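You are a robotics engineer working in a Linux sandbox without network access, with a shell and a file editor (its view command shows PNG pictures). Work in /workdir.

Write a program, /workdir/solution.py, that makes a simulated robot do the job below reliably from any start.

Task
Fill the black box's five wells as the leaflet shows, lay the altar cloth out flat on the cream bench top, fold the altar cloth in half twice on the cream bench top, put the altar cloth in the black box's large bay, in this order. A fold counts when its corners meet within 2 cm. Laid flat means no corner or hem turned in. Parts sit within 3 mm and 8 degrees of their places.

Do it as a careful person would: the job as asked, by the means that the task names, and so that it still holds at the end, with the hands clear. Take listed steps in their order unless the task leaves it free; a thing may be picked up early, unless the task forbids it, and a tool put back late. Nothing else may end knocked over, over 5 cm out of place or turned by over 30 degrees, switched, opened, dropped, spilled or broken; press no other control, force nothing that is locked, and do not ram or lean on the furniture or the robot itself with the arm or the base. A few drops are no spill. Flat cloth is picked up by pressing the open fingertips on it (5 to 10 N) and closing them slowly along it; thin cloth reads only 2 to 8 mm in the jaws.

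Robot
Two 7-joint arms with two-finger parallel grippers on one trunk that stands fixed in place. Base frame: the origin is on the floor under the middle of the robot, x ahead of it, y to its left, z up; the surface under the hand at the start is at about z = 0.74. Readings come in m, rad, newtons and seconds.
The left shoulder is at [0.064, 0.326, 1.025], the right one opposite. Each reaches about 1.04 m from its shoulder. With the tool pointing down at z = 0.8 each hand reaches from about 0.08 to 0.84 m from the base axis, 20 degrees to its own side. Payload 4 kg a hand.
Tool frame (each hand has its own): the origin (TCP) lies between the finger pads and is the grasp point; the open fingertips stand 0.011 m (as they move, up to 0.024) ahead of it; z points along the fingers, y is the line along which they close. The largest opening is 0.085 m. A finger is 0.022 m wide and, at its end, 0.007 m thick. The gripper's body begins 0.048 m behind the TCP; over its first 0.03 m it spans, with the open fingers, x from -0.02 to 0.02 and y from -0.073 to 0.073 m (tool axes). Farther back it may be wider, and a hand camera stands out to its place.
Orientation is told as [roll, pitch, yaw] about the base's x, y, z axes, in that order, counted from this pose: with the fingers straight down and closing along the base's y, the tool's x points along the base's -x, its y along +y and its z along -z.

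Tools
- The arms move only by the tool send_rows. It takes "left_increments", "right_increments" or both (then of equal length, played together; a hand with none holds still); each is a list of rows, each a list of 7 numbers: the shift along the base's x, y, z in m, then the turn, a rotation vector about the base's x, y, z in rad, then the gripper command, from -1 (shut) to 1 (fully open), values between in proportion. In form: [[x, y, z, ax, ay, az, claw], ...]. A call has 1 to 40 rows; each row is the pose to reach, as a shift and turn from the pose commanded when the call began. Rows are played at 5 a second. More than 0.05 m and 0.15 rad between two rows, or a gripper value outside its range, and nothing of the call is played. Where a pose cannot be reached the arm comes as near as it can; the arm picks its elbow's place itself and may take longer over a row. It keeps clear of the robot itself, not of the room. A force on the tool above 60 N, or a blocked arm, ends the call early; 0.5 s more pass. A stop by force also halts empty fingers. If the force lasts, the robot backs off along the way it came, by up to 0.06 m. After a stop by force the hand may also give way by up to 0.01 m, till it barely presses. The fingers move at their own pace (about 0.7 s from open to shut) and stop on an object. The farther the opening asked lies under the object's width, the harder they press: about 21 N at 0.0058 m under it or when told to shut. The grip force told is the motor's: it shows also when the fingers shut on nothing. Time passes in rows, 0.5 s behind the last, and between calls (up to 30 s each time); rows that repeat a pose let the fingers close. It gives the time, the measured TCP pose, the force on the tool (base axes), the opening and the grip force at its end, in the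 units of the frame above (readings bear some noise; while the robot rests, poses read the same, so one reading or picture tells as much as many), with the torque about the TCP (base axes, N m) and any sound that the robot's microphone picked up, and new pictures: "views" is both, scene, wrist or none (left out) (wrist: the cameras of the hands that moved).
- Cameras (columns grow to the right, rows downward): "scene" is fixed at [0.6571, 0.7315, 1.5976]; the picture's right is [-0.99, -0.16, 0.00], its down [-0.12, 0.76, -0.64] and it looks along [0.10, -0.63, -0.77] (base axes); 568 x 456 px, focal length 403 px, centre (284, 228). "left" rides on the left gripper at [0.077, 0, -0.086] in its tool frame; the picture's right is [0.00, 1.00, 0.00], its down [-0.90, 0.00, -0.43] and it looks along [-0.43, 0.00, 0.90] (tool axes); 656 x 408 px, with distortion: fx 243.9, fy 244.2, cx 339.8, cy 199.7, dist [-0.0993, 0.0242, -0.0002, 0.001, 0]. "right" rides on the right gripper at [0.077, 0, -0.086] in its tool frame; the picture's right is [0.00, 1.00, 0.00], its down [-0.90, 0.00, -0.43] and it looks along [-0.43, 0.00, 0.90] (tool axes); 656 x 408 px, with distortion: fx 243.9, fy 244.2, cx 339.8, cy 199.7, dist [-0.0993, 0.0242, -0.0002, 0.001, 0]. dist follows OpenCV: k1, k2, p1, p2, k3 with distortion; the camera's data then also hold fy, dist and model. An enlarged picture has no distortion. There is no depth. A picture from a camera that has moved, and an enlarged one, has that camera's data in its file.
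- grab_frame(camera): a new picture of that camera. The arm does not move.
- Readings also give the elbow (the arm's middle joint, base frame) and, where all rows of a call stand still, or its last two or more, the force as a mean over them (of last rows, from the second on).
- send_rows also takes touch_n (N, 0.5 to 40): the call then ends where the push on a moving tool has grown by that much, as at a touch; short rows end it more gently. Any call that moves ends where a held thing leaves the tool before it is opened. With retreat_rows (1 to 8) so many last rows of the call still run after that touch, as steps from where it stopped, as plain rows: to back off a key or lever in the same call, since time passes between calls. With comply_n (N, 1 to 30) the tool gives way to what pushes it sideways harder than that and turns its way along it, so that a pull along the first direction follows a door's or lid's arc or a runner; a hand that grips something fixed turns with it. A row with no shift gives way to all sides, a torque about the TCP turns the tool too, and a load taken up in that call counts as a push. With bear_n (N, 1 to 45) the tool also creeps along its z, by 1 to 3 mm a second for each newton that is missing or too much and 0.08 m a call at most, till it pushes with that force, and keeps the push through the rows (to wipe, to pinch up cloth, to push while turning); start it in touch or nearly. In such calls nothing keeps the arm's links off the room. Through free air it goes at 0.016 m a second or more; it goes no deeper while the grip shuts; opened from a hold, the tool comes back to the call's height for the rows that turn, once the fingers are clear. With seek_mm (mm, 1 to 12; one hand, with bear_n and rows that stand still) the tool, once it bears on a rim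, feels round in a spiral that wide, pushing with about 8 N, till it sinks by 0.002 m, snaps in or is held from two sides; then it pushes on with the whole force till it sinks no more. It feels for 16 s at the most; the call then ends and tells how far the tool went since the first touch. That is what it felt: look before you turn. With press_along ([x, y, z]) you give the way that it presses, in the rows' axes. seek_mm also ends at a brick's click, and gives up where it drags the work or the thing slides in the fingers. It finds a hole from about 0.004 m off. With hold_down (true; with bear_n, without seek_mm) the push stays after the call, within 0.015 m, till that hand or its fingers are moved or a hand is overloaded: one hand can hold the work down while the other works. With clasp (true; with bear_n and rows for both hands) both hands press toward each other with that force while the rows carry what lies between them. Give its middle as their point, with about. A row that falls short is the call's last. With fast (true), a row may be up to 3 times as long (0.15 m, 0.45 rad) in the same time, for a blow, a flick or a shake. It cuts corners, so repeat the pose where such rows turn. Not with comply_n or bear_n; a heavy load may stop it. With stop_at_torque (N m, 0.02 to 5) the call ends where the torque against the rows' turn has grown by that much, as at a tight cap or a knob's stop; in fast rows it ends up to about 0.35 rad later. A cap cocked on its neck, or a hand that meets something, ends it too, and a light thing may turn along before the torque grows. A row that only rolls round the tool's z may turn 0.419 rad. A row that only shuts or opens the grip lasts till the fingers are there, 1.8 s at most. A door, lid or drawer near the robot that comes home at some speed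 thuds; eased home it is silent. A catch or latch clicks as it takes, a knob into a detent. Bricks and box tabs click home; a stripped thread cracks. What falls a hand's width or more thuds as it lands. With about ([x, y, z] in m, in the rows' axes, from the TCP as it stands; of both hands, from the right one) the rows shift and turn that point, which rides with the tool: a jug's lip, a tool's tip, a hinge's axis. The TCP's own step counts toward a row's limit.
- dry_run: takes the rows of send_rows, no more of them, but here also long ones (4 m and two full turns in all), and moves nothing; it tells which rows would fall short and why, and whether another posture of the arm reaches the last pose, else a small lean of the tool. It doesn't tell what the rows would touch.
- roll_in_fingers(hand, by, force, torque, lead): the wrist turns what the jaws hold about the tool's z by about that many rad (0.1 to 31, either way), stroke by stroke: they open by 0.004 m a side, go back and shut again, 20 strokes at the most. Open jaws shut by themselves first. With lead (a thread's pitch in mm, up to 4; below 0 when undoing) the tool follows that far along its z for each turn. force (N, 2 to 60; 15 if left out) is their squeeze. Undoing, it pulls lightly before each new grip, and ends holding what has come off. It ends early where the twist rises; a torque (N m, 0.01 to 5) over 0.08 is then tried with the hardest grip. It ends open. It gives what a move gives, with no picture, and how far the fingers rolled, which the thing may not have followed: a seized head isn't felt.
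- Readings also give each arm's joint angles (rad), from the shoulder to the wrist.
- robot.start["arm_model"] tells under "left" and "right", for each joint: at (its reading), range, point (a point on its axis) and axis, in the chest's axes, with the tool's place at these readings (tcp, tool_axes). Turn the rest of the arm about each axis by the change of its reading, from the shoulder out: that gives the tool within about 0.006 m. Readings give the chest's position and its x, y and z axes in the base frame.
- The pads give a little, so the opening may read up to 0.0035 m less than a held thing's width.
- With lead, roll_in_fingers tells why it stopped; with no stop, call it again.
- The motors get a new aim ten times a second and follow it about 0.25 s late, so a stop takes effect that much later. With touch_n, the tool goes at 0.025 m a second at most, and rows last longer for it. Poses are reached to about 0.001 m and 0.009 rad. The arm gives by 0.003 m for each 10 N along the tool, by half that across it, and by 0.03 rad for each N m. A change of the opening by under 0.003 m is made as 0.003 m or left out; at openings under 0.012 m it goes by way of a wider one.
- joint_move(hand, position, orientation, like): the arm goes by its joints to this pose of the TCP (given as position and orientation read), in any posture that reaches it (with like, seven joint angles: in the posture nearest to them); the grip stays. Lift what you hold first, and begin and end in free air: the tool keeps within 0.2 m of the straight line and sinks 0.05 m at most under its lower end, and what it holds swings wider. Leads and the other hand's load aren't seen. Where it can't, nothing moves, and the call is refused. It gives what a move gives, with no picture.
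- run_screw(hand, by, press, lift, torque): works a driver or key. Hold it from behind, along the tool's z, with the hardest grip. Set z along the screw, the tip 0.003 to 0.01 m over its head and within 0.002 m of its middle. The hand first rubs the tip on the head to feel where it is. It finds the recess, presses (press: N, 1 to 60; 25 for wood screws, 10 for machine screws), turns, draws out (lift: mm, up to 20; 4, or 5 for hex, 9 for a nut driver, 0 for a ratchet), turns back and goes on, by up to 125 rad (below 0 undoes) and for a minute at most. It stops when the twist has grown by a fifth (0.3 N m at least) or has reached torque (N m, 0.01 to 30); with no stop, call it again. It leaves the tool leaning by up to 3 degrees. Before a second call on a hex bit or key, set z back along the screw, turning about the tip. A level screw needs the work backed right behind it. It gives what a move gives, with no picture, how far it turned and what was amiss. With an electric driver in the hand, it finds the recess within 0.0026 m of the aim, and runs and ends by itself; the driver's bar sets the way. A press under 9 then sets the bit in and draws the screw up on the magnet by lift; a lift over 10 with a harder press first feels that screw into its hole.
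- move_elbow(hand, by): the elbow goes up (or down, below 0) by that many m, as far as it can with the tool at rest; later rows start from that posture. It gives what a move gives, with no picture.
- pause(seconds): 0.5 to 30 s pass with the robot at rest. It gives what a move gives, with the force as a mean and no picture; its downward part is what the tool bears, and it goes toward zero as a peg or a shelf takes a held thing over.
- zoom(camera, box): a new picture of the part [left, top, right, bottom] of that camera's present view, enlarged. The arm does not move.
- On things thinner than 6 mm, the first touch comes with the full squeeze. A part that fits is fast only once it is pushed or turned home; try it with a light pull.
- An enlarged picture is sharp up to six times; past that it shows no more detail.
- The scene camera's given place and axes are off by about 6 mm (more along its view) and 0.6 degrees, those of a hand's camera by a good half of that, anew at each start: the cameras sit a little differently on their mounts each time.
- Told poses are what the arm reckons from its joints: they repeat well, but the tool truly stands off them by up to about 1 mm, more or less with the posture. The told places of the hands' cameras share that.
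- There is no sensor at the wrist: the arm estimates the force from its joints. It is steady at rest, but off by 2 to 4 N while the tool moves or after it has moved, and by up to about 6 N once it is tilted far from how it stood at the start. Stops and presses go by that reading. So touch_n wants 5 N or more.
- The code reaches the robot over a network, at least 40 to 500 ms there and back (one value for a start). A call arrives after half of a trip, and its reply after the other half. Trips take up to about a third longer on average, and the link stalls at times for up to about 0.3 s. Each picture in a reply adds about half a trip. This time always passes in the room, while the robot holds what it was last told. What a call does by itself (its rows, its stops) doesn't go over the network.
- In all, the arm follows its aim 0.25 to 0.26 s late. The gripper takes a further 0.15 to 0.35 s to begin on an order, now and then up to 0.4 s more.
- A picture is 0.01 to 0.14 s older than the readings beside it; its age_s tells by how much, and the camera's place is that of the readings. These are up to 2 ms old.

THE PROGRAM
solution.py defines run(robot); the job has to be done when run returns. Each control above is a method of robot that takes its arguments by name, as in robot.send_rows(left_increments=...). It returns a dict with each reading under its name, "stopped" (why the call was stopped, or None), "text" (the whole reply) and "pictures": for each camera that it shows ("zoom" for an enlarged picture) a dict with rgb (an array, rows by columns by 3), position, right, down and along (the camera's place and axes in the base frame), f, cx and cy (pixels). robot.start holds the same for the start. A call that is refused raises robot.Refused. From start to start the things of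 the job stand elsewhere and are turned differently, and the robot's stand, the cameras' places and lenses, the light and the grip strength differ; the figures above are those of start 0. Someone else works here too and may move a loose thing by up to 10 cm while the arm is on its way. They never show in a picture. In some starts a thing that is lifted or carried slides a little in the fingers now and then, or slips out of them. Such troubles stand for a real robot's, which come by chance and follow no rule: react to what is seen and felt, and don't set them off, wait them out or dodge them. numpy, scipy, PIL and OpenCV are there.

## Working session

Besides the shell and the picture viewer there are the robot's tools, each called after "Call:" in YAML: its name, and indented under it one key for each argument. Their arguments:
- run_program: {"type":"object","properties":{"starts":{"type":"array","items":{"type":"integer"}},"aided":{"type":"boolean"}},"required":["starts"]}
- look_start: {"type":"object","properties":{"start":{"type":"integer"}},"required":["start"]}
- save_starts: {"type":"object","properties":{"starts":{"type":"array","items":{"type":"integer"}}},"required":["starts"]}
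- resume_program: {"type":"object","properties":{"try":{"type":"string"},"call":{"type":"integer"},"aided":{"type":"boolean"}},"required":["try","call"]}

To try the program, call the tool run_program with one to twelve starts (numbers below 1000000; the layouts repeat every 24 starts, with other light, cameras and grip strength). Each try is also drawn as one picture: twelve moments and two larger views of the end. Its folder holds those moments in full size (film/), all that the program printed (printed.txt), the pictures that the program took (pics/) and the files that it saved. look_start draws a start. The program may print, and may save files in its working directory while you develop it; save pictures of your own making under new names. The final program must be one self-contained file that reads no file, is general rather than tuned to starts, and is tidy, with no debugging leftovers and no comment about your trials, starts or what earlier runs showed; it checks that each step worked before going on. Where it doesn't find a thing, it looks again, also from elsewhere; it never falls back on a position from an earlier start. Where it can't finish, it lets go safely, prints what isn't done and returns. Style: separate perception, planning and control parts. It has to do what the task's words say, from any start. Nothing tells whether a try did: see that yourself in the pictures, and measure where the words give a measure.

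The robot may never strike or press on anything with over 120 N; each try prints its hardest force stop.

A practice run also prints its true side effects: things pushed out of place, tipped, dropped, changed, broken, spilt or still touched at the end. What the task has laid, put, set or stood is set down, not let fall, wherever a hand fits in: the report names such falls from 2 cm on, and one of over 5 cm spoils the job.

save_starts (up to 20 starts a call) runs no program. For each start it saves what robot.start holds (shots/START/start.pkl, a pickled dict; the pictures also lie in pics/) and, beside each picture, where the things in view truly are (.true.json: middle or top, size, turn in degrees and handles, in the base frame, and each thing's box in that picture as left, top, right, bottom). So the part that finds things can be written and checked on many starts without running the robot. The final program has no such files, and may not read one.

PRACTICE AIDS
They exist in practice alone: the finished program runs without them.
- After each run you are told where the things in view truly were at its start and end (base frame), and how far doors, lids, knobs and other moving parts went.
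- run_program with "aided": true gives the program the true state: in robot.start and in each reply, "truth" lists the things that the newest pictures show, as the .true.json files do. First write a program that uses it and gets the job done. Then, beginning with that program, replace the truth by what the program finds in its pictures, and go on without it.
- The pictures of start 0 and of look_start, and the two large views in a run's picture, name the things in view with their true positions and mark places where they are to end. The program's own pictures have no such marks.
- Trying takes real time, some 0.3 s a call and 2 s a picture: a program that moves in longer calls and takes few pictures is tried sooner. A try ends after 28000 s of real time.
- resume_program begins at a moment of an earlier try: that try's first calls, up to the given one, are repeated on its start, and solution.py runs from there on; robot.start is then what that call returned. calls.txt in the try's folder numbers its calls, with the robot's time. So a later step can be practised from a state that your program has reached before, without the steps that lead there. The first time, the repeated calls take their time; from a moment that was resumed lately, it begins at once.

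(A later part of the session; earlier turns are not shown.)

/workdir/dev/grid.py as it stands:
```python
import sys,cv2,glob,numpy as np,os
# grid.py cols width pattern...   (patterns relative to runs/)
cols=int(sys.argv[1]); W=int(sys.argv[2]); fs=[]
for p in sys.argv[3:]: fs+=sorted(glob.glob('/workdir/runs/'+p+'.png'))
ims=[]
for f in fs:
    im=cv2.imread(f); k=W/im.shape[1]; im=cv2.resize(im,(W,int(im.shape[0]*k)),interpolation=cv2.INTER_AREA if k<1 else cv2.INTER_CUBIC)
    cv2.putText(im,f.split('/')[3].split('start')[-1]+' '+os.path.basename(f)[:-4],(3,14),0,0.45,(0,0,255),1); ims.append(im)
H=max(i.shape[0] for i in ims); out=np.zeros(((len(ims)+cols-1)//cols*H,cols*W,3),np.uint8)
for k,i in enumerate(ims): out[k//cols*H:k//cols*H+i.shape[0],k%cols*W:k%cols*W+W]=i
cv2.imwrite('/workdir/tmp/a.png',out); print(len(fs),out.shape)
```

View /workdir/tmp/a.png

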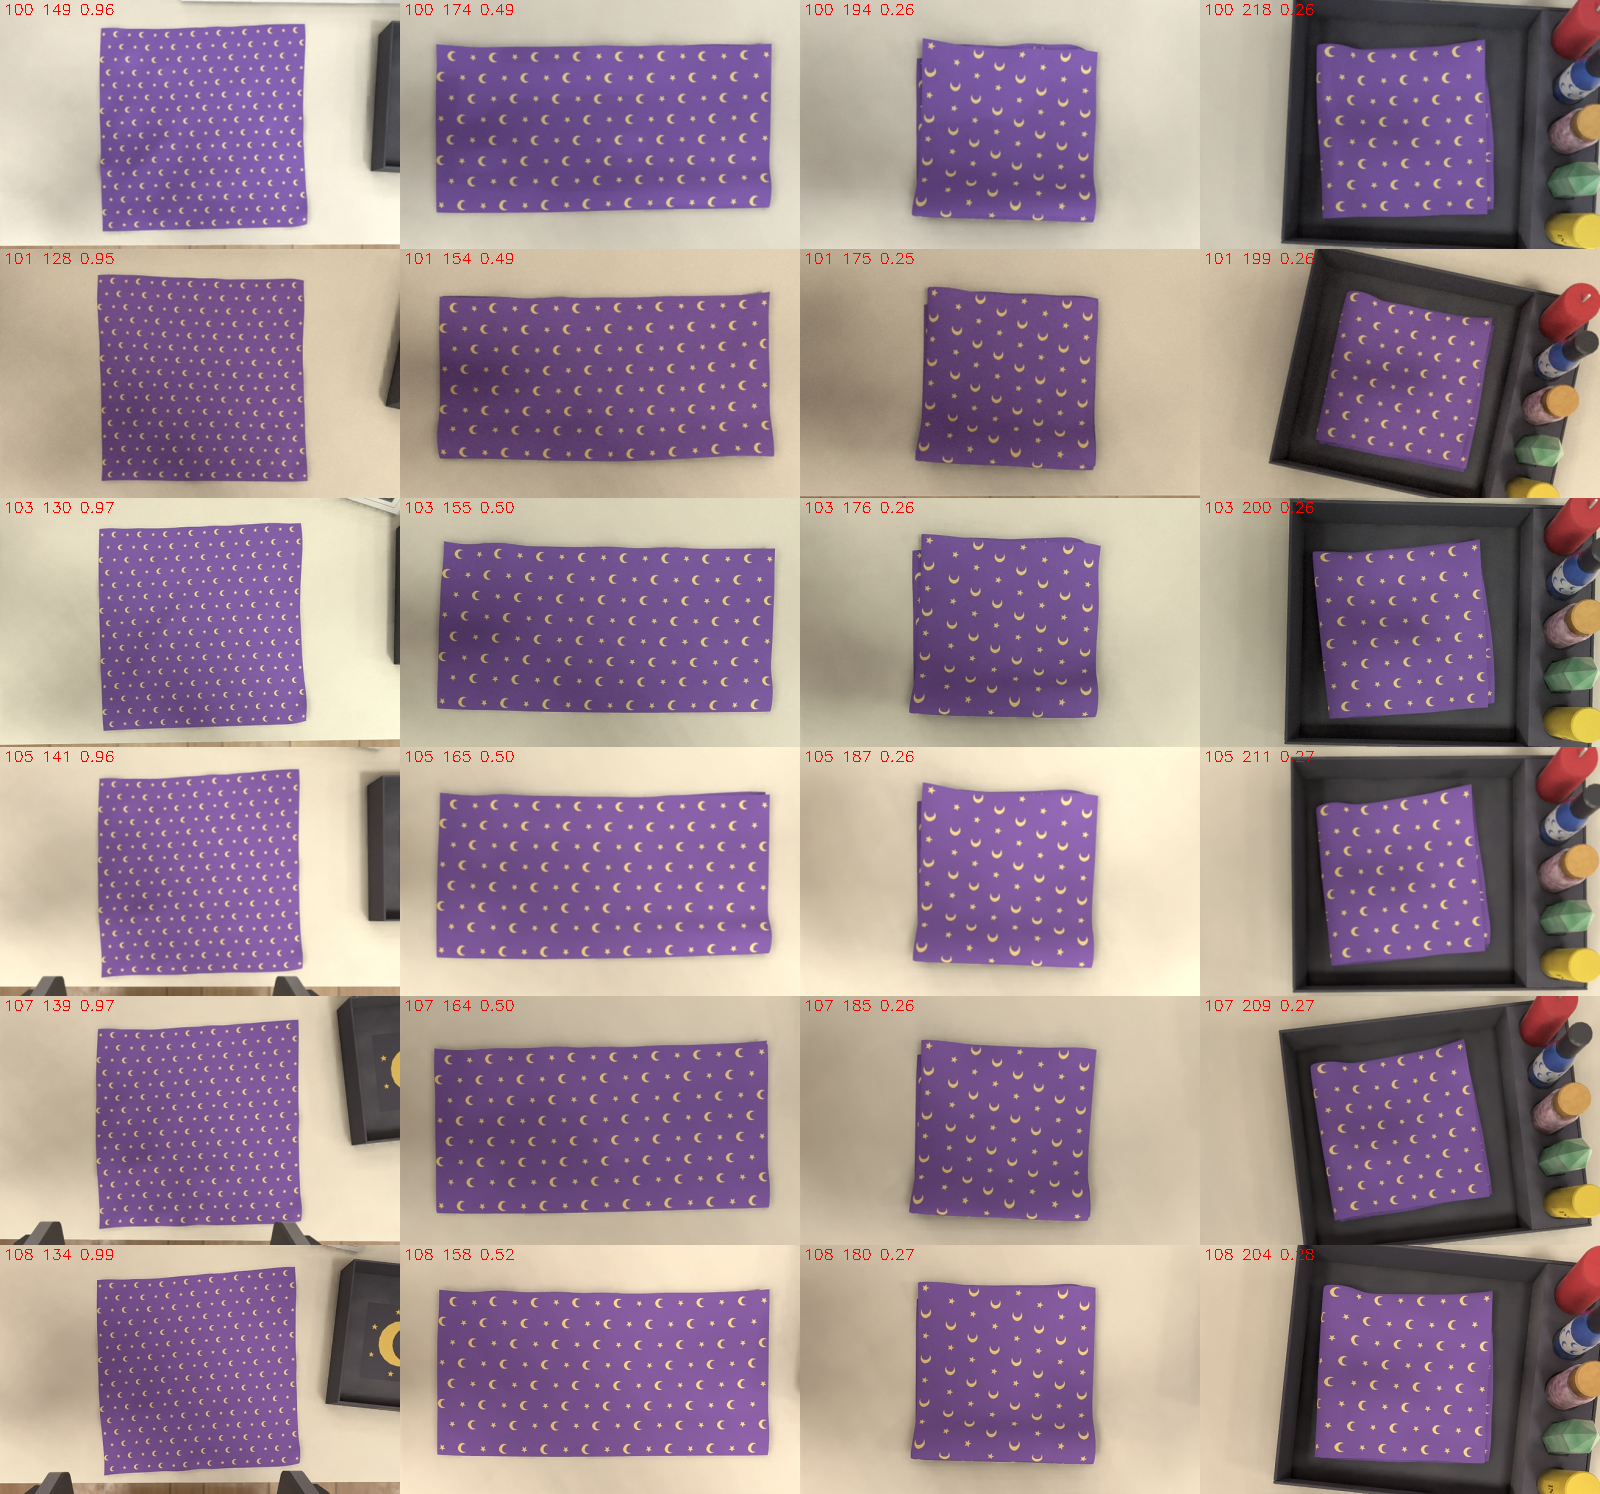

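View /workdir/tmp/b.png

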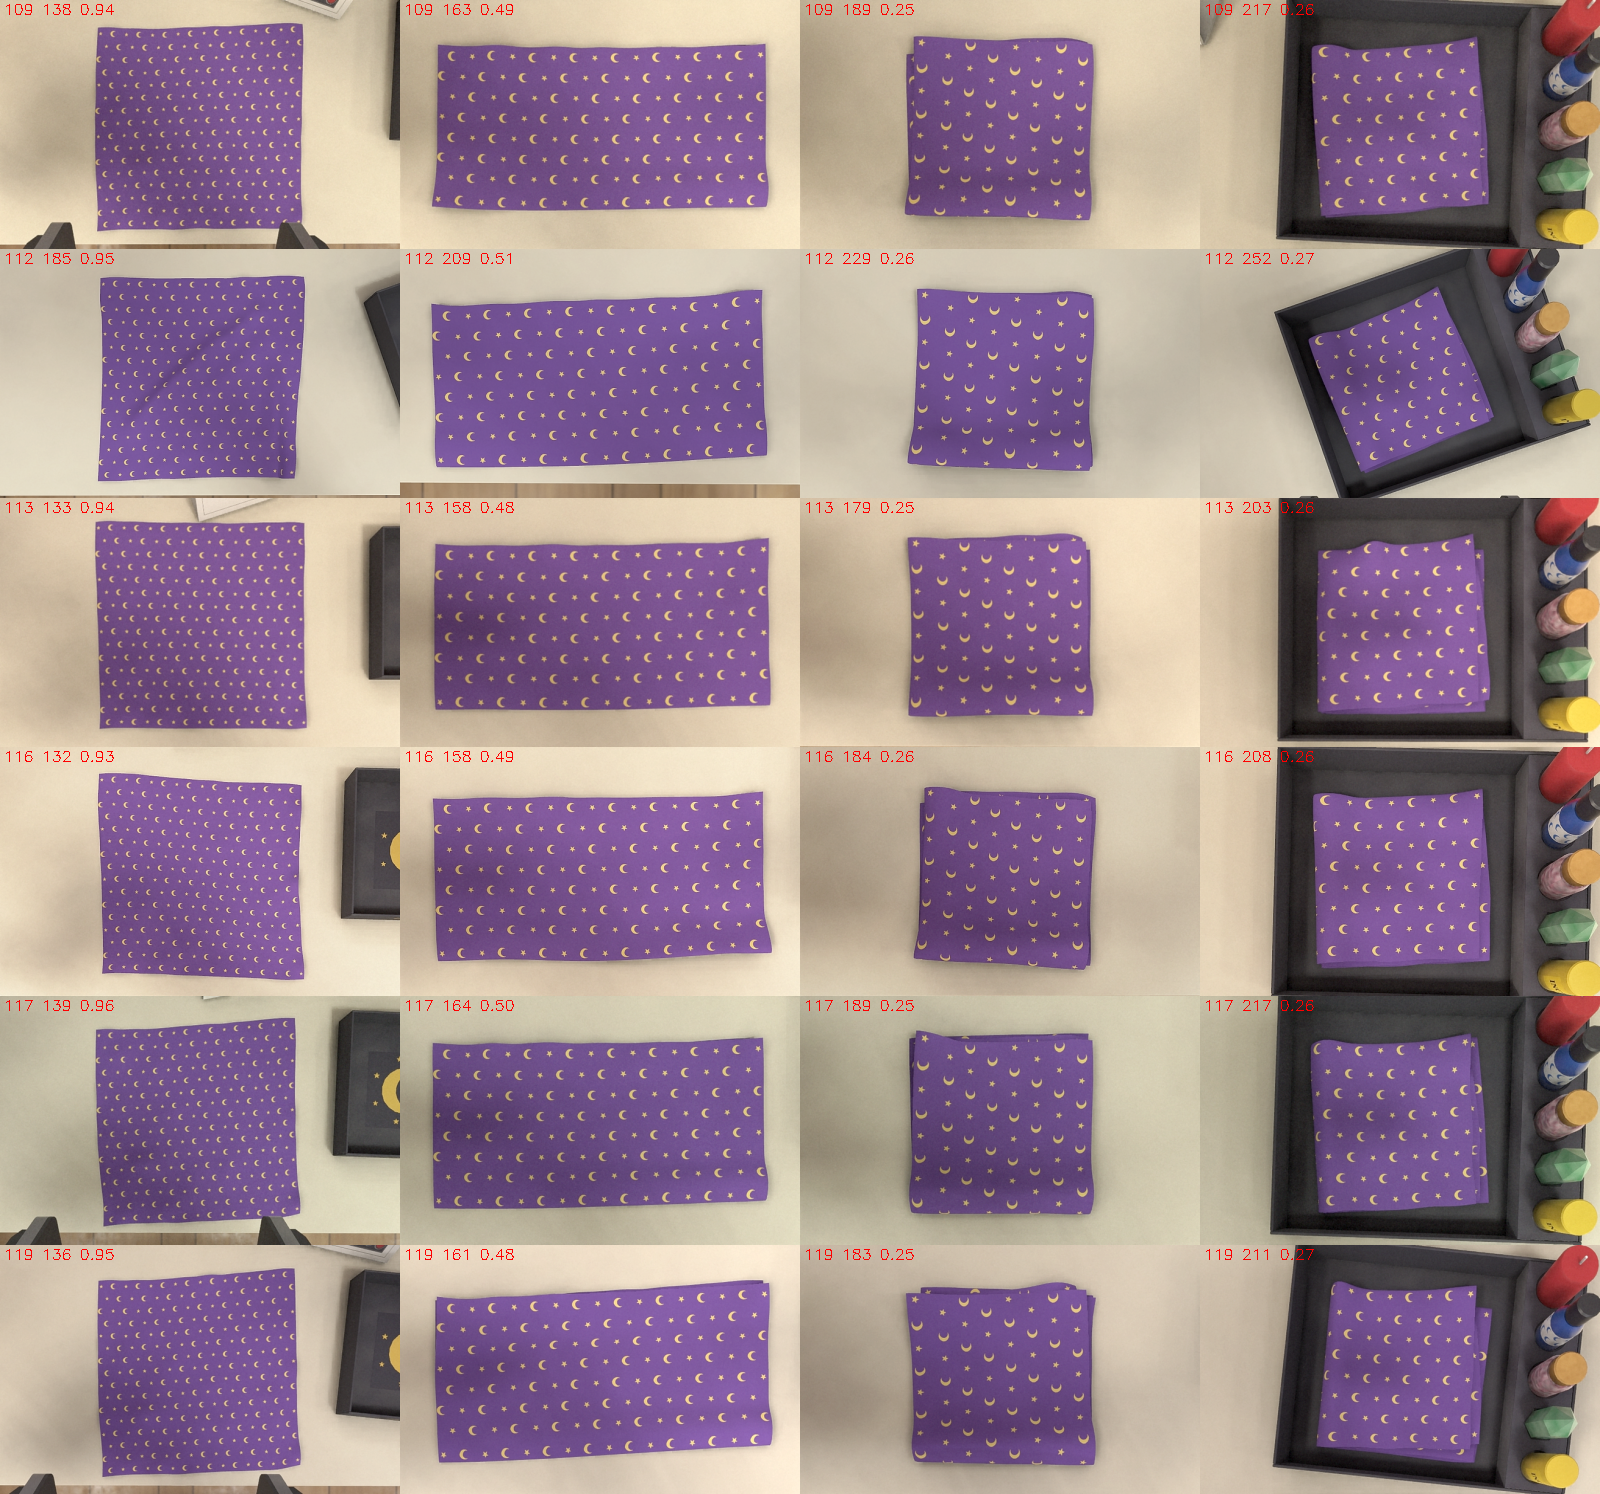

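```bash
cd /workdir && cat dev/f2.py; for s in 28 44; do echo == $s; awk '/carry second_fold/{c++} c>=1' runs/115_start$s/log.txt | head -24 | cut -c1-230; done
```

```text
import sys,glob,re,numpy as np
# fold 2 table; own corners, bench axes
def C(l): return np.array([list(map(int,m.split())) for m in re.findall(r'\(([-\d ]+)\)',l)])
for run in sys.argv[1:]:
  for d in sorted(glob.glob(f'/workdir/runs/{run}_start*'),key=lambda d:int(d.split('start')[-1])):
    try: L=open(d+'/log.txt').read().split('\n')
    except: continue
    for i,l in enumerate(L):
        if 'carry second_fold [' in l:
            s=[x for x in L[:i] if '] survey open' in x][-1]; rest=L[i+1:]
            try: rows=[s]+[next(x for x in rest if k in x) for k in (']  open','] lifted','] laid','] left open')]
            except StopIteration: continue
            c=[C(x) for x in rows]; o=np.argsort(c[0][:,0]); n=sorted(o[:2],key=lambda k:c[0][k,2]); f=sorted(o[2:],key=lambda k:c[0][k,2])
            if c[0][n[0],2]==c[0][n[1],2] or 1: n=sorted(o[:2],key=lambda k:min((k-f[0])%4,(f[0]-k)%4))
            q=np.array(eval(l[l.index('[[') :])); over=-np.sort(q[:,0])[:2].mean()*1000
            b=c[0][f[0]]; order=[f[0],f[1],n[1],n[0]]
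            F=lambda v:'%+3d,%+3d'%tuple(v[:2])
            print('%s/%-3s %s %s ov%2.0f'%(run,d.split('start')[-1],''.join(map(str,order)),l.split("'")[1][0],over),'pre far',F(c[0][f[1]]-b),'near',F(c[0][n[1]]-c[0][n[0]]),
                  '| low',' '.join(F(c[k][f[0]]-b) for k in (1,3,4)),'| held',*[F(c[3][k]-b)+' z%d'%c[3][k,2] for k in order[2:]],'| end',*[F(c[4][k]-c[4][f[0]]) for k in order[1:]],'top',re.search(r'top ([\d.]+)',rows[4]).group(1))
== 28
[226.8] carry second_fold None [[0.0477, 0.2146], [0.056, -0.1037], [0.2124, -0.0973], [0.2027, 0.2158]]
[226.8] wipe {'left': ([0.669, 0.062], [0.669, 0.06])}
[240.2] wiped open 0.51 top 0.747 (834 -15 3) (519 -7 5) (521 -13 -11) (829 -12 1) 315 313 6 17 310 308
[241.6] stop stopped in row 3 (left hand): the held thing left the tool; the commanded pose is now the measured one []
[241.6] by way of rest True
[251.8] survey open 0.51 top 0.747 (830 -17 3) (517 -9 5) (520 -15 -12) (825 -14 1) 313 310 6 18 308 305
[251.8] fit [0.6688, 0.0616, -0.0066] [0.0007, 0.0019, 0.0036]
[251.8] carry second_fold ['left'] [[0.2897, 0.1331], [-0.0287, 0.136], [-0.0278, -0.0205], [0.2854, -0.0219]]
[262.9] flap [('left', 0.0027, ([0.6, 1.2, 0.2]))]
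[262.9]  open 0.51 top 0.758 (830 -18 3) (516 -11 11) (511 -13 1) (825 -14 1) 314 319 7 11 309 314
[266.4] lifted True open 0.31 top 0.889 (722 -26 3) (562 -12 146) (548 -15 146) (719 -22 1) 215 225 5 14 214 224
[266.4] [([ 0.8,  0.4, -1.4])]
[269.1] laid True open 0.27 top 0.782 (722 -26 3) (718 -1 30) (702 -13 41) (719 -22 1) 37 45 5 23 36 44
[269.1] [([ 0. ,  1.1, -1.9])]
[279.8] left open 0.28 top 0.761 (722 -26 3) (731 -11 2) (726 -16 11) (719 -22 1) 18 13 5 11 16 14
[282.9] survey open 0.28 top 0.761 (722 -26 3) (731 -11 2) (726 -16 11) (719 -22 1) 18 13 5 11 16 14
[282.9] beyond [0.0186]
[282.9] neat? [0.165, 0.1539, 0.1615, 0.1597] 0.0057 gaps [0.0064, 0.0067] [[0.7336, -0.023], [0.7264, 0.1418], [0.5725, 0.1401], [0.5738, -0.0214]]
[282.9] lines 0
[299.8] eased [0.0027]
[304.7] hang open 0.11 top 1.2 (694 293 63) (731 367 193) (706 287 423) (704 372 187) 154 360 147 245 28 251
[310.0] laid open 0.31 top 0.786 (706 184 1) (744 89 1) (700 -142 19) (729 121 1) 102 327 67 236 35 265
[312.2] released open 0.32 top 0.787 (706 184 1) (744 89 1) (702 -141 14) (729 121 1) 102 325 67 234 35 264
[312.2] AGAIN after 2
== 44
[238.8] carry second_fold None [[0.0666, 0.2427], [0.0543, -0.0787], [0.2117, -0.0822], [0.2106, 0.2337]]
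[238.8] wipe {'left': ([0.677, 0.077], [0.672, 0.077])}
[252.7] wiped open 0.51 top 0.76 (826 -1 3) (518 1 0) (525 1 -11) (829 17 1) 308 301 18 13 311 305
[256.9] survey open 0.51 top 0.76 (826 -1 3) (517 1 -1) (524 1 -12) (828 17 1) 309 302 18 13 311 305
[256.9] fit [0.6679, 0.0774, -0.0079] [0.0022, 0.0045, 0.0056]
[256.9] carry second_fold ['left'] [[0.2898, 0.1497], [-0.0317, 0.1588], [-0.0337, 0.0014], [0.2822, 0.0055]]
[268.3] flap [('left', 0.0023, ([ 2.3, -0.9,  4.2]))]
[268.3]  open 0.51 top 0.764 (826 -1 3) (515 0 11) (516 2 2) (828 17 1) 311 310 18 9 314 312
[272.1] lifted True open 0.31 top 0.886 (745 -3 3) (560 5 140) (548 11 131) (749 16 1) 230 235 20 16 235 239
[272.1] [([-2.5,  1.6, -0.8])]
[274.8] laid True open 0.27 top 0.792 (748 -6 2) (738 5 34) (717 1 40) (750 15 1) 35 50 21 22 37 53
[274.8] [([-0.9,  0.8,  1.1])]
[284.9] left open 0.27 top 0.773 (748 -6 1) (751 0 2) (742 0 7) (750 15 1) 7 10 21 10 15 18
[289.1] survey open 0.27 top 0.773 (748 -6 1) (751 0 2) (742 0 7) (750 15 1) 7 10 21 10 15 18
[289.1] beyond [0.0164]
[289.1] neat? [0.1552, 0.1672, 0.1603, 0.1601] 0.0087 gaps [0.0093, 0.0098] [[0.7544, -0.0012], [0.7647, 0.1537], [0.5976, 0.1595], [0.5943, -0.0008]]
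[289.1] lines 0
[304.2] eased [0.0023]
[309.1] hang open 0.1 top 1.192 (710 347 76) (694 365 189) (720 354 430) (659 361 189) 116 354 125 243 35 249
[314.2] laid open 0.33 top 0.795 (747 211 1) (703 179 1) (710 -80 5) (654 157 1) 54 293 108 259 54 244
[316.4] released open 0.34 top 0.794 (747 211 1) (703 179 1) (700 -87 8) (654 157 1) 54 302 108 266 54 248
[316.4] AGAIN after 2
[319.5] survey open 0.34 top 0.794 (747 211 1) (703 179 1) (700 -87 8) (654 157 1) 54 302 108 266 54 248
[319.5] flat? False 0.34 dep 0.075 (744 254 m0.9)
```

```bash
cd /workdir && python3 dev/f2.py 114 115 2>&1 | cut -c1-250 | head -50; tail -32 runs/116_start119/calls.txt | head -5 | cut -c1-200
```

```text
114/2   3012 l ov29 pre far  -2, -3 near  -5, +1 | low  -1, +0 -108, -8 -108, -8 | held -120, +0 z27 -143, -3 z39 | end  -2, -2  -5, +1 -13, +1 top 0.761
114/3   3012 l ov28 pre far  -3, -4 near  -8, +1 | low  -1, -1 -111, -3 -111, -3 | held -119, +5 z34 -131, +1 z35 | end  -2, -4  +5, +3  -4, +2 top 0.756
114/6   3012 l ov28 pre far  +2, -7 near  -7, +2 | low  +0, +0 -52, -2 -52, -2 | held -60, +4 z26 -79, -2 z36 | end  +0, -5  -1, -3 -11, -3 top 0.758
114/7   3012 l ov29 pre far  +5, -3 near  +0, +3 | low  +0, +0 -77, -1 -77, -1 | held -85, +5 z28 -104, +0 z45 | end  +3, -3  -1, -4  +0, -5 top 0.757
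114/8   3012 l ov30 pre far  -5, -2 near  -8, +1 | low  +0, +0 -58, -3 -58, -3 | held -68, +5 z29 -109, +1 z41 | end  -5, -1  -1, +2 -10, +0 top 0.757
114/10  3012 l ov28 pre far  +1, -2 near  -5, +3 | low  +0, +0 -81, -2 -81, -2 | held -89, +2 z26 -104, -5 z36 | end  +0, -2  +0, -5  -7, -6 top 0.76
114/14  3012 l ov29 pre far  -4, -6 near -11,+20 | low  +0, +0 -56, +1 -56, +1 | held -72,+15 z39 -86, -7 z33 | end  -5, -6  +4, +8 -12, -9 top 0.765
114/15  3012 l ov30 pre far  +6, -4 near  -5, +1 | low  +0, +0 -55, -3 -55, -3 | held -60, +5 z29 -101, +2 z44 | end  +5, -3  +5, +1  -1, +0 top 0.762
114/18  3012 l ov30 pre far  +0, -8 near  -7, +7 | low  -1, +1 -54, +4 -54, +4 | held -63, +3 z27 -77, -9 z32 | end  -1, -8  +0, -7 -11,-14 top 0.765
114/19  3012 l ov25 pre far  +8, -3 near  +2, -1 | low  +0, +0 -52, +1 -52, +1 | held -59, +5 z21 -76, +4 z41 | end  +7, -3  -3, -4  +0, -1 top 0.76
114/22  3012 l ov29 pre far  +1, -4 near  -5, +4 | low  +0, +0 -82, -2 -82, -2 | held -93, +5 z32 -106, -3 z40 | end  -1, -4  +3, +1  -3, -2 top 0.76
114/40  3012 r ov28 pre far  +3, -8 near  -2, +1 | low  +0, +0 -34,+33 -34,+33 | held -30,+41 z26 -66,+68 z45 | end  +3, -8  +2, -4  -4, -1 top 0.759
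115/24  3012 l ov29 pre far  +0, -4 near  -5, +4 | low  +0, +0 -54, +0 -54, +0 | held -55, +4 z25 -68, -8 z32 | end  -1, -4  +5, -1  -2,-10 top 0.762
115/26  0321 l ov28 pre far  +0, -6 near  -5, -5 | low  +0, +1 -75, +8 -75, +8 | held -91, -9 z36 -102, +2 z23 | end  -1, -6  -1,-19 -21,-12 top 0.769
115/28  3012 l ov28 pre far  +5, -3 near  -3, +6 | low  +0, +0 -106, -8 -106, -8 | held -107,+13 z30 -123, +1 z41 | end  +3, -4 +12,+11  +7, +6 top 0.761
115/44  3012 l ov33 pre far  -2,-18 near  -7, +0 | low  +0, +0 -78, -2 -78, -2 | held -90,-12 z34 -111,-16 z40 | end  -2,-21  +1,-15  -8,-15 top 0.773
115/71  3012 l ov26 pre far  +4, -6 near  -3, -2 | low  +0, +0 -104, -2 -104, -2 | held -102, +5 z24 -114, +6 z35 | end  +0, -6  +8, -2  +3, +1 top 0.762
115/71  2103 l ov28 pre far  +1, -1 near  +3, -1 | low  -1, +0 -79, +5 -79, +5 | held -90, -1 z33 -96, +6 z38 | end  +2, -3  +0,-11  -4,-11 top 0.762
147 283.9 s joint_move
148 287.1 s send_rows
149 287.3 s grab_frame
150 287.6 s zoom
151 290.8 s send_rows
```

```bash
cd /workdir && ls runs/116_start112/pics | sed -n '/^17[5-9]\|^18\|^19/p' | grep png | tr '\n' ' '; python3 dev/grid.py 2 800 '116_start112/pics/185_zoom' '116_start112/pics/19[0-5]_zoom'; for r in 108 109 110 111 112 113; do echo $r $(ls -d runs/${r}_start* | wc -l) $(ls runs/${r}_start*/pics/*left.png 2>/dev/null | wc -l); done
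```

```text
175_right.png 176_zoom.png 184_right.png 185_zoom.png 193_right.png 194_zoom.png 2 (502, 1600, 3)
108 1 1
109 1 1
110 1 1
111 1 1
112 1 1
113 12 12
```

View /workdir/tmp/a.png

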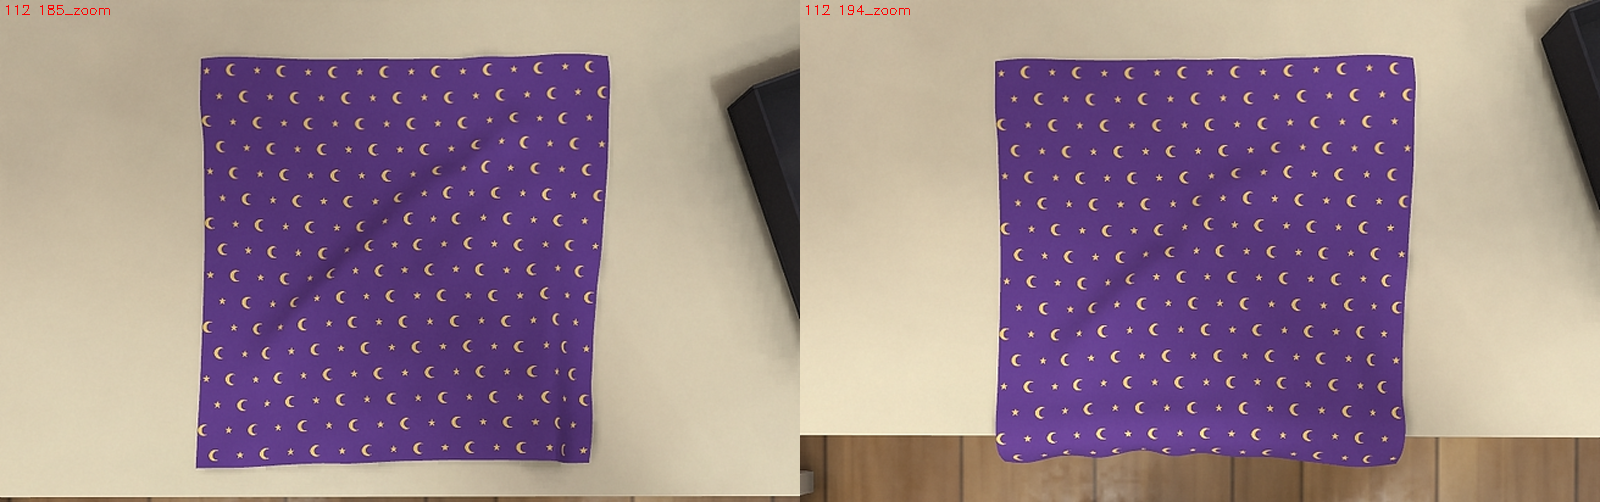

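```bash
cd /workdir && python3 - <<'E'
import glob,re,numpy as np
def C(l): return np.array([list(map(int,m.split())) for m in re.findall(r'\(([-\d ]+)\)',l)])
for run in (113,114,115):
  for d in sorted(glob.glob(f'runs/{run}_start*'),key=lambda d:int(d.split('start')[-1])):
    L=open(d+'/log.txt').read().split('\n')
    for i,l in enumerate(L):
        if 'carry first_fold' in l and 'flat?' in L[i-1]:
            s=L[i-2]; c=C(s); sd=np.linalg.norm(np.roll(c,1,0)-c,axis=1)
            q=np.array(eval(l[l.index('[[') :])); ms=np.linalg.norm(np.roll(q,1,0)-q,axis=1)*1000
            nx=next(x for x in L[i:] if 'survey open' in x)
            print(run,d.split('start')[-1].rjust(3),re.search(r'open [\d.]+ top [\d.]+',s).group(0).ljust(20),sd.round(),'seen',ms.round(),'ratio %.3f'%(ms.min()/ms.max()),L[i-1][13:34],'| next',re.search(r'open [\d.]+ top [\d.]+',nx).group(0))
E
```

```text
113   1 open 0.99 top 0.75   [313. 315. 309. 309.] seen [310. 311. 314. 309.] ratio 0.984  True 0.97 dep 0.007  | next open 0.98 top 0.747
113   3 open 1.0 top 0.749   [315. 316. 313. 315.] seen [314. 315. 317. 314.] ratio 0.991  True 0.98 dep 0.003  | next open 0.98 top 0.747
113   9 open 0.99 top 0.748  [311. 313. 311. 312.] seen [309. 311. 316. 313.] ratio 0.975  True 0.97 dep 0.005  | next open 0.98 top 0.746
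113  11 open 1.0 top 0.747   [313. 314. 315. 311.] seen [310. 312. 318. 310.] ratio 0.976  True 0.97 dep 0.006  | next open 0.96 top 0.747
113  12 open 1.0 top 0.75    [314. 313. 312. 314.] seen [312. 316. 313. 311.] ratio 0.985  True 0.97 dep 0.004  | next open 0.96 top 0.747
113  13 open 1.0 top 0.747   [314. 315. 312. 310.] seen [312. 313. 308. 311.] ratio 0.985  True 0.97 dep 0.007  | next open 0.95 top 0.747
113  14 open 0.98 top 0.749  [313. 311. 310. 310.] seen [311. 313. 314. 312.] ratio 0.990  True 0.96 dep 0.005  | next open 0.97 top 0.745
113  16 open 1.0 top 0.748   [314. 315. 316. 308.] seen [312. 316. 307. 312.] ratio 0.972  True 0.97 dep 0.005  | next open 0.95 top 0.747
113  17 open 1.0 top 0.749   [313. 314. 311. 314.] seen [310. 312. 317. 313.] ratio 0.980  True 0.98 dep 0.006  | next open 0.97 top 0.746
113  20 open 0.96 top 0.757  [314. 302. 313. 315.] seen [314. 301. 318. 318.] ratio 0.947  True 0.95 dep 0.007  | next open 0.97 top 0.748
113  23 open 1.0 top 0.75    [313. 313. 307. 309.] seen [310. 311. 314. 311.] ratio 0.990  True 0.97 dep 0.006  | next open 0.98 top 0.746
114   2 open 1.0 top 0.748   [316. 316. 313. 313.] seen [315. 317. 316. 315.] ratio 0.992  True 0.99 dep 0.003  | next open 0.97 top 0.745
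114   3 open 1.0 top 0.749   [317. 316. 314. 315.] seen [316. 315. 318. 316.] ratio 0.991  True 0.98 dep 0.004  | next open 1.0 top 0.746
114   6 open 0.99 top 0.748  [312. 311. 309. 312.] seen [311. 311. 313. 312.] ratio 0.992  True 0.97 dep 0.006  | next open 0.97 top 0.745
114   7 open 0.99 top 0.747  [312. 312. 312. 313.] seen [307. 309. 315. 312.] ratio 0.975  True 0.96 dep 0.006  | next open 0.97 top 0.747
114   8 open 0.99 top 0.75   [310. 316. 312. 312.] seen [319. 316. 314. 313.] ratio 0.981  True 0.98 dep 0.004  | next open 0.98 top 0.746
114  10 open 1.0 top 0.746   [313. 313. 312. 311.] seen [310. 310. 315. 312.] ratio 0.983  True 0.97 dep 0.006  | next open 0.98 top 0.746
114  14 open 0.99 top 0.747  [313. 311. 311. 310.] seen [310. 308. 316. 312.] ratio 0.973  True 0.97 dep 0.007  | next open 0.97 top 0.746
114  15 open 0.99 top 0.748  [312. 313. 311. 311.] seen [310. 311. 317. 314.] ratio 0.977  True 0.97 dep 0.006  | next open 0.98 top 0.745
114  18 open 0.99 top 0.749  [313. 313. 311. 309.] seen [310. 309. 308. 308.] ratio 0.996  True 0.96 dep 0.009  | next open 0.96 top 0.747
114  19 open 1.0 top 0.749   [314. 314. 311. 311.] seen [313. 317. 309. 311.] ratio 0.974  True 0.97 dep 0.005  | next open 0.97 top 0.747
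114  22 open 0.98 top 0.751  [308. 313. 309. 313.] seen [316. 315. 310. 309.] ratio 0.979  True 0.96 dep 0.005  | next open 0.97 top 0.746
114  40 open 0.99 top 0.751  [315. 315. 310. 303.] seen [313. 315. 301. 312.] ratio 0.957  True 0.96 dep 0.007  | next open 0.97 top 0.747
115  24 open 1.0 top 0.75    [317. 315. 311. 313.] seen [316. 317. 316. 315.] ratio 0.993  True 0.98 dep 0.007  | next open 0.98 top 0.746
115  26 open 1.0 top 0.748   [317. 315. 314. 314.] seen [314. 317. 316. 317.] ratio 0.990  True 0.99 dep 0.003  | next open 0.97 top 0.747
115  26 open 0.97 top 0.753  [312. 309. 303. 313.] seen [316. 312. 314. 316.] ratio 0.987  True 0.95 dep 0.007  | next open 0.98 top 0.75
115  28 open 0.99 top 0.747  [313. 313. 314. 311.] seen [310. 310. 318. 308.] ratio 0.970  True 0.97 dep 0.006  | next open 0.98 top 0.746
115  29 open 0.99 top 0.749  [311. 314. 311. 312.] seen [307. 311. 317. 312.] ratio 0.970  True 0.97 dep 0.006  | next open 0.98 top 0.747
115  36 open 0.98 top 0.748  [314. 314. 312. 312.] seen [314. 314. 317. 313.] ratio 0.988  True 0.97 dep 0.004  | next open 0.98 top 0.745
115  37 open 0.99 top 0.748  [312. 312. 312. 313.] seen [310. 308. 315. 312.] ratio 0.978  True 0.97 dep 0.006  | next open 0.97 top 0.747
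115  38 open 1.0 top 0.748   [315. 315. 309. 305.] seen [313. 310. 314. 304.] ratio 0.966  True 0.96 dep 0.006  | next open 0.97 top 0.745
115  38 open 0.99 top 0.756  [306. 308. 311. 308.] seen [308. 311. 314. 305.] ratio 0.970  True 0.96 dep 0.005  | next open 0.98 top 0.756
115  44 open 0.99 top 0.749  [311. 312. 309. 312.] seen [309. 311. 313. 312.] ratio 0.986  True 0.97 dep 0.006  | next open 0.98 top 0.746
115  45 open 0.99 top 0.748  [311. 313. 310. 312.] seen [309. 310. 316. 314.] ratio 0.976  True 0.97 dep 0.006  | next open 0.99 top 0.746
115  64 open 0.99 top 0.748  [313. 312. 310. 311.] seen [312. 314. 311. 311.] ratio 0.993  True 0.96 dep 0.004  | next open 0.95 top 0.747
115  66 open 1.0 top 0.749   [313. 313. 311. 313.] seen [309. 312. 311. 311.] ratio 0.990  True 0.97 dep 0.007  | next open 0.96 top 0.747
115  71 open 0.98 top 0.747  [314. 310. 309. 312.] seen [311. 311. 314. 311.] ratio 0.990  True 0.97 dep 0.006  | next open 0.97 top 0.745
115  71 open 1.0 top 0.751   [319. 307. 311. 317.] seen [312. 309. 315. 316.] ratio 0.976  True 0.98 dep 0.004  | next open 0.97 top 0.748
```

```bash
cd /workdir && sed -n 1,62p src/d_view.py; cat dev/cap.py dev/capd.py; grep -n "def rest_pose" -A4 src/*.py
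```

```text
# ======================================================================================
# Perception: pictures and cameras
# ======================================================================================

# Colours as bounds on (log red/green, log blue/green, brightness), all relative to the bench top.
COLOURS = {
    "bench": ((-0.07, 0.07), (-0.09, 0.09), (0.55, 9)),
    "ground": ((-0.09, 0.12), (-0.16, 0.14), (0.3, 9)),
    "dark": ((-0.3, 0.3), (-0.2, 0.45), (0, 0.4)),
    "cap": ((-0.3, 0.15), (0.04, 0.4), (0, 0.42)),
    "red": ((0.55, 9), (-0.5, 0.5), (0.12, 9)),
    "yellow": ((-0.2, 0.26), (-9, -0.62), (0.18, 9)),
    "green": ((-9, -0.14), (-0.6, 0.1), (0.12, 9)),
    "cork": ((0.16, 0.5), (-1.2, -0.34), (0.18, 9)),
    "pink": ((0.09, 0.5), (-0.04, 0.3), (0.25, 9)),
    "blue": ((-9, -0.03), (0.42, 9), (0.15, 9)),
    "print": ((0.1, 0.9), (-9, 9), (0.12, 9)),
    "purple": ((0.12, 0.9), (0.4, 9), (0.12, 9)),
}


def bench_colour(rgb):
    """The colour of the lit bench top in a picture that shows much of it."""
    rgb = np.asarray(rgb)[::4, ::4].reshape(-1, 3).astype(float)
    red, green, blue = rgb.T
    pale = rgb[(blue > 0.6 * red) & (blue < 0.99 * red) & (green > 0.8 * red) & (green > 90)]
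    if len(pale) < 200:
        return np.array([215.0, 205.0, 180.0])
    return np.median(pale[pale[:, 1] >= np.percentile(pale[:, 1], 55)], axis=0)


def shades(rgb, white):
    """The three measures of COLOURS. An overexposed green or red counts as no weaker than in the bench top's colour."""
    rgb = rgb.astype(np.float32)
    for k in (1, 0):
        rgb[..., k] = np.maximum(rgb[..., k], (rgb[..., k] > 248) * rgb[..., k + 1] * white[k] / white[k + 1])
    logs = np.log((rgb + 4) / (white + 4).astype(np.float32))
    return logs[..., 0] - logs[..., 1], logs[..., 2] - logs[..., 1], np.exp(logs.max(-1))


def coloured(shade, *names):
    return np.any([np.all([(low < part) & (part < high) for part, (low, high) in zip(shade, COLOURS[name])], 0)
                   for name in names], 0)


def disc(radius):
    return cv2.getStructuringElement(cv2.MORPH_ELLIPSE, (2 * int(radius) + 1,) * 2)


def tidied(mask, specks, holes):
    """The mask without specks and holes up to these radii."""
    mask = cv2.morphologyEx(mask.astype(np.uint8), cv2.MORPH_OPEN, disc(specks))
    return cv2.morphologyEx(mask, cv2.MORPH_CLOSE, disc(holes)) > 0


def blobs(mask, least=1):
    """The mask's connected pieces as arrays of (column, row), the largest first."""
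    count, labels, stats, _ = cv2.connectedComponentsWithStats(mask.astype(np.uint8))
    pieces = []
    for label in sorted(range(1, count), key=lambda k: -stats[k, 4]):
        left, top, width, height, area = stats[label]
CAP[0]=480; DEBUG=False; STOP=9
CAP[0]=520; DEBUG=True; STOP=9
src/b_reach.py:17:def rest_pose(hand):
src/b_reach.py-18-    return SHOULDER[hand] + [0.38, 0.1 * OUTWARD[hand], 0.0], tool(0.0, 0.2)
src/b_reach.py-19-
src/b_reach.py-20-
src/b_reach.py-21-def wrist_offset(hand, at, axes):
```

```bash
cd /workdir && sed -n 66,126p src/d_view.py; grep -n "mount" src/*.py
```

```text
class View:
    """A picture with its camera. `mount` corrects the told pose: a shift and a turn in camera axes."""

    def __init__(self, picture, mount=np.zeros(6), white=None):
        self.picture, self.white = picture, white
        self.rgb = np.asarray(picture["rgb"])
        told = Rotation.from_matrix(np.column_stack([picture[k] for k in ("right", "down", "along")])).as_matrix()
        self.origin = np.array(picture["position"], float) + told @ mount[:3]
        self.axes = told @ turn(mount[3:])
        self.focal = np.array([picture["f"], picture.get("fy", picture["f"])], float)
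        self.centre = np.array([picture["cx"], picture["cy"]], float) - 0.5
        self.dist = np.array(picture.get("dist", np.zeros(5)), float)
        self.size = np.array(self.rgb.shape[1::-1])

    def project(self, points):
        local = (np.asarray(points, float) - self.origin) @ self.axes
        flat = local[..., :2] / np.maximum(local[..., 2:], 1e-3)
        x, y = flat[..., 0], flat[..., 1]
        k1, k2, p1, p2, k3 = self.dist
        r2 = np.minimum(x * x + y * y, 4.0)
        gain = 1 + r2 * (k1 + r2 * (k2 + r2 * k3))
        bent = np.stack([x * gain + 2 * p1 * x * y + p2 * (r2 + 2 * x * x),
                         y * gain + 2 * p2 * x * y + p1 * (r2 + 2 * y * y)], -1)
        return bent * self.focal + self.centre

    def rays(self, pixels):
        pixels = np.asarray(pixels, float)
        bent = ((pixels - self.centre) / self.focal).reshape(-1, 1, 2)
        flat = cv2.undistortPointsIter(bent, np.eye(3), self.dist, None, None, (cv2.TERM_CRITERIA_COUNT, 20, 0))
        rays = np.c_[flat[:, 0], np.ones(len(flat))] @ self.axes.T
        return (rays / np.linalg.norm(rays, axis=1, keepdims=True)).reshape(*pixels.shape[:-1], 3)

    def on_level(self, pixels, z):
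        """Where the pixels' rays meet the level plane at height z."""
        rays = self.rays(pixels)
        return self.origin + rays * (z - self.origin[2]) / np.minimum(rays[..., 2:], -1e-3)

    def inside(self, pixels, margin=2):
        return np.all((pixels >= margin) & (pixels <= self.size - 1 - margin), axis=-1)

    def sample(self, image, pixels):
        """The image's values at these pixels, which come as a two-dimensional array of them."""
        pixels = pixels.astype(np.float32)
        return cv2.remap(image, pixels[..., 0], pixels[..., 1], cv2.INTER_LINEAR)

    def silhouette(self, points):
        """The mask of what the hull of these points covers."""
        mask = np.zeros(self.rgb.shape[:2], np.uint8)
        return cv2.fillConvexPoly(mask, cv2.convexHull(self.project(points).round().astype(np.int32)), 1) > 0

    def pixel_size(self, point):
        return float((point - self.origin) @ self.axes[:, 2]) / self.focal[0]

    def shade(self):
        return shades(cv2.GaussianBlur(self.rgb.astype(np.float32), (0, 0), 0.8), self.white)

    def mask(self, *names):
        return coloured(self.shade, *names)
src/d_view.py:69:    """A picture with its camera. `mount` corrects the told pose: a shift and a turn in camera axes."""
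src/d_view.py:71:    def __init__(self, picture, mount=np.zeros(6), white=None):
src/d_view.py:75:        self.origin = np.array(picture["position"], float) + told @ mount[:3]
src/d_view.py:76:        self.axes = told @ turn(mount[3:])
src/e_kit.py:126:def fit_mount(sightings, box):
src/g_eyes.py:7:        self.mount = {hand: np.zeros(6) for hand in HANDS}
src/g_eyes.py:16:        return View(picture, self.mount[hand], self.white[hand])
src/h_wells.py:51:        mount, misfit = fit_mount(sightings, box)
src/h_wells.py:52:        log("calib", len(sightings), mount, misfit)  # DEV
src/h_wells.py:55:        self.eyes.mount[self.hand] = mount
src/z_dev.py:35:    E.mount['right']=np.array(MOUNTS[min(MOUNTS,key=lambda k:span(k,bx['centre']))])
```

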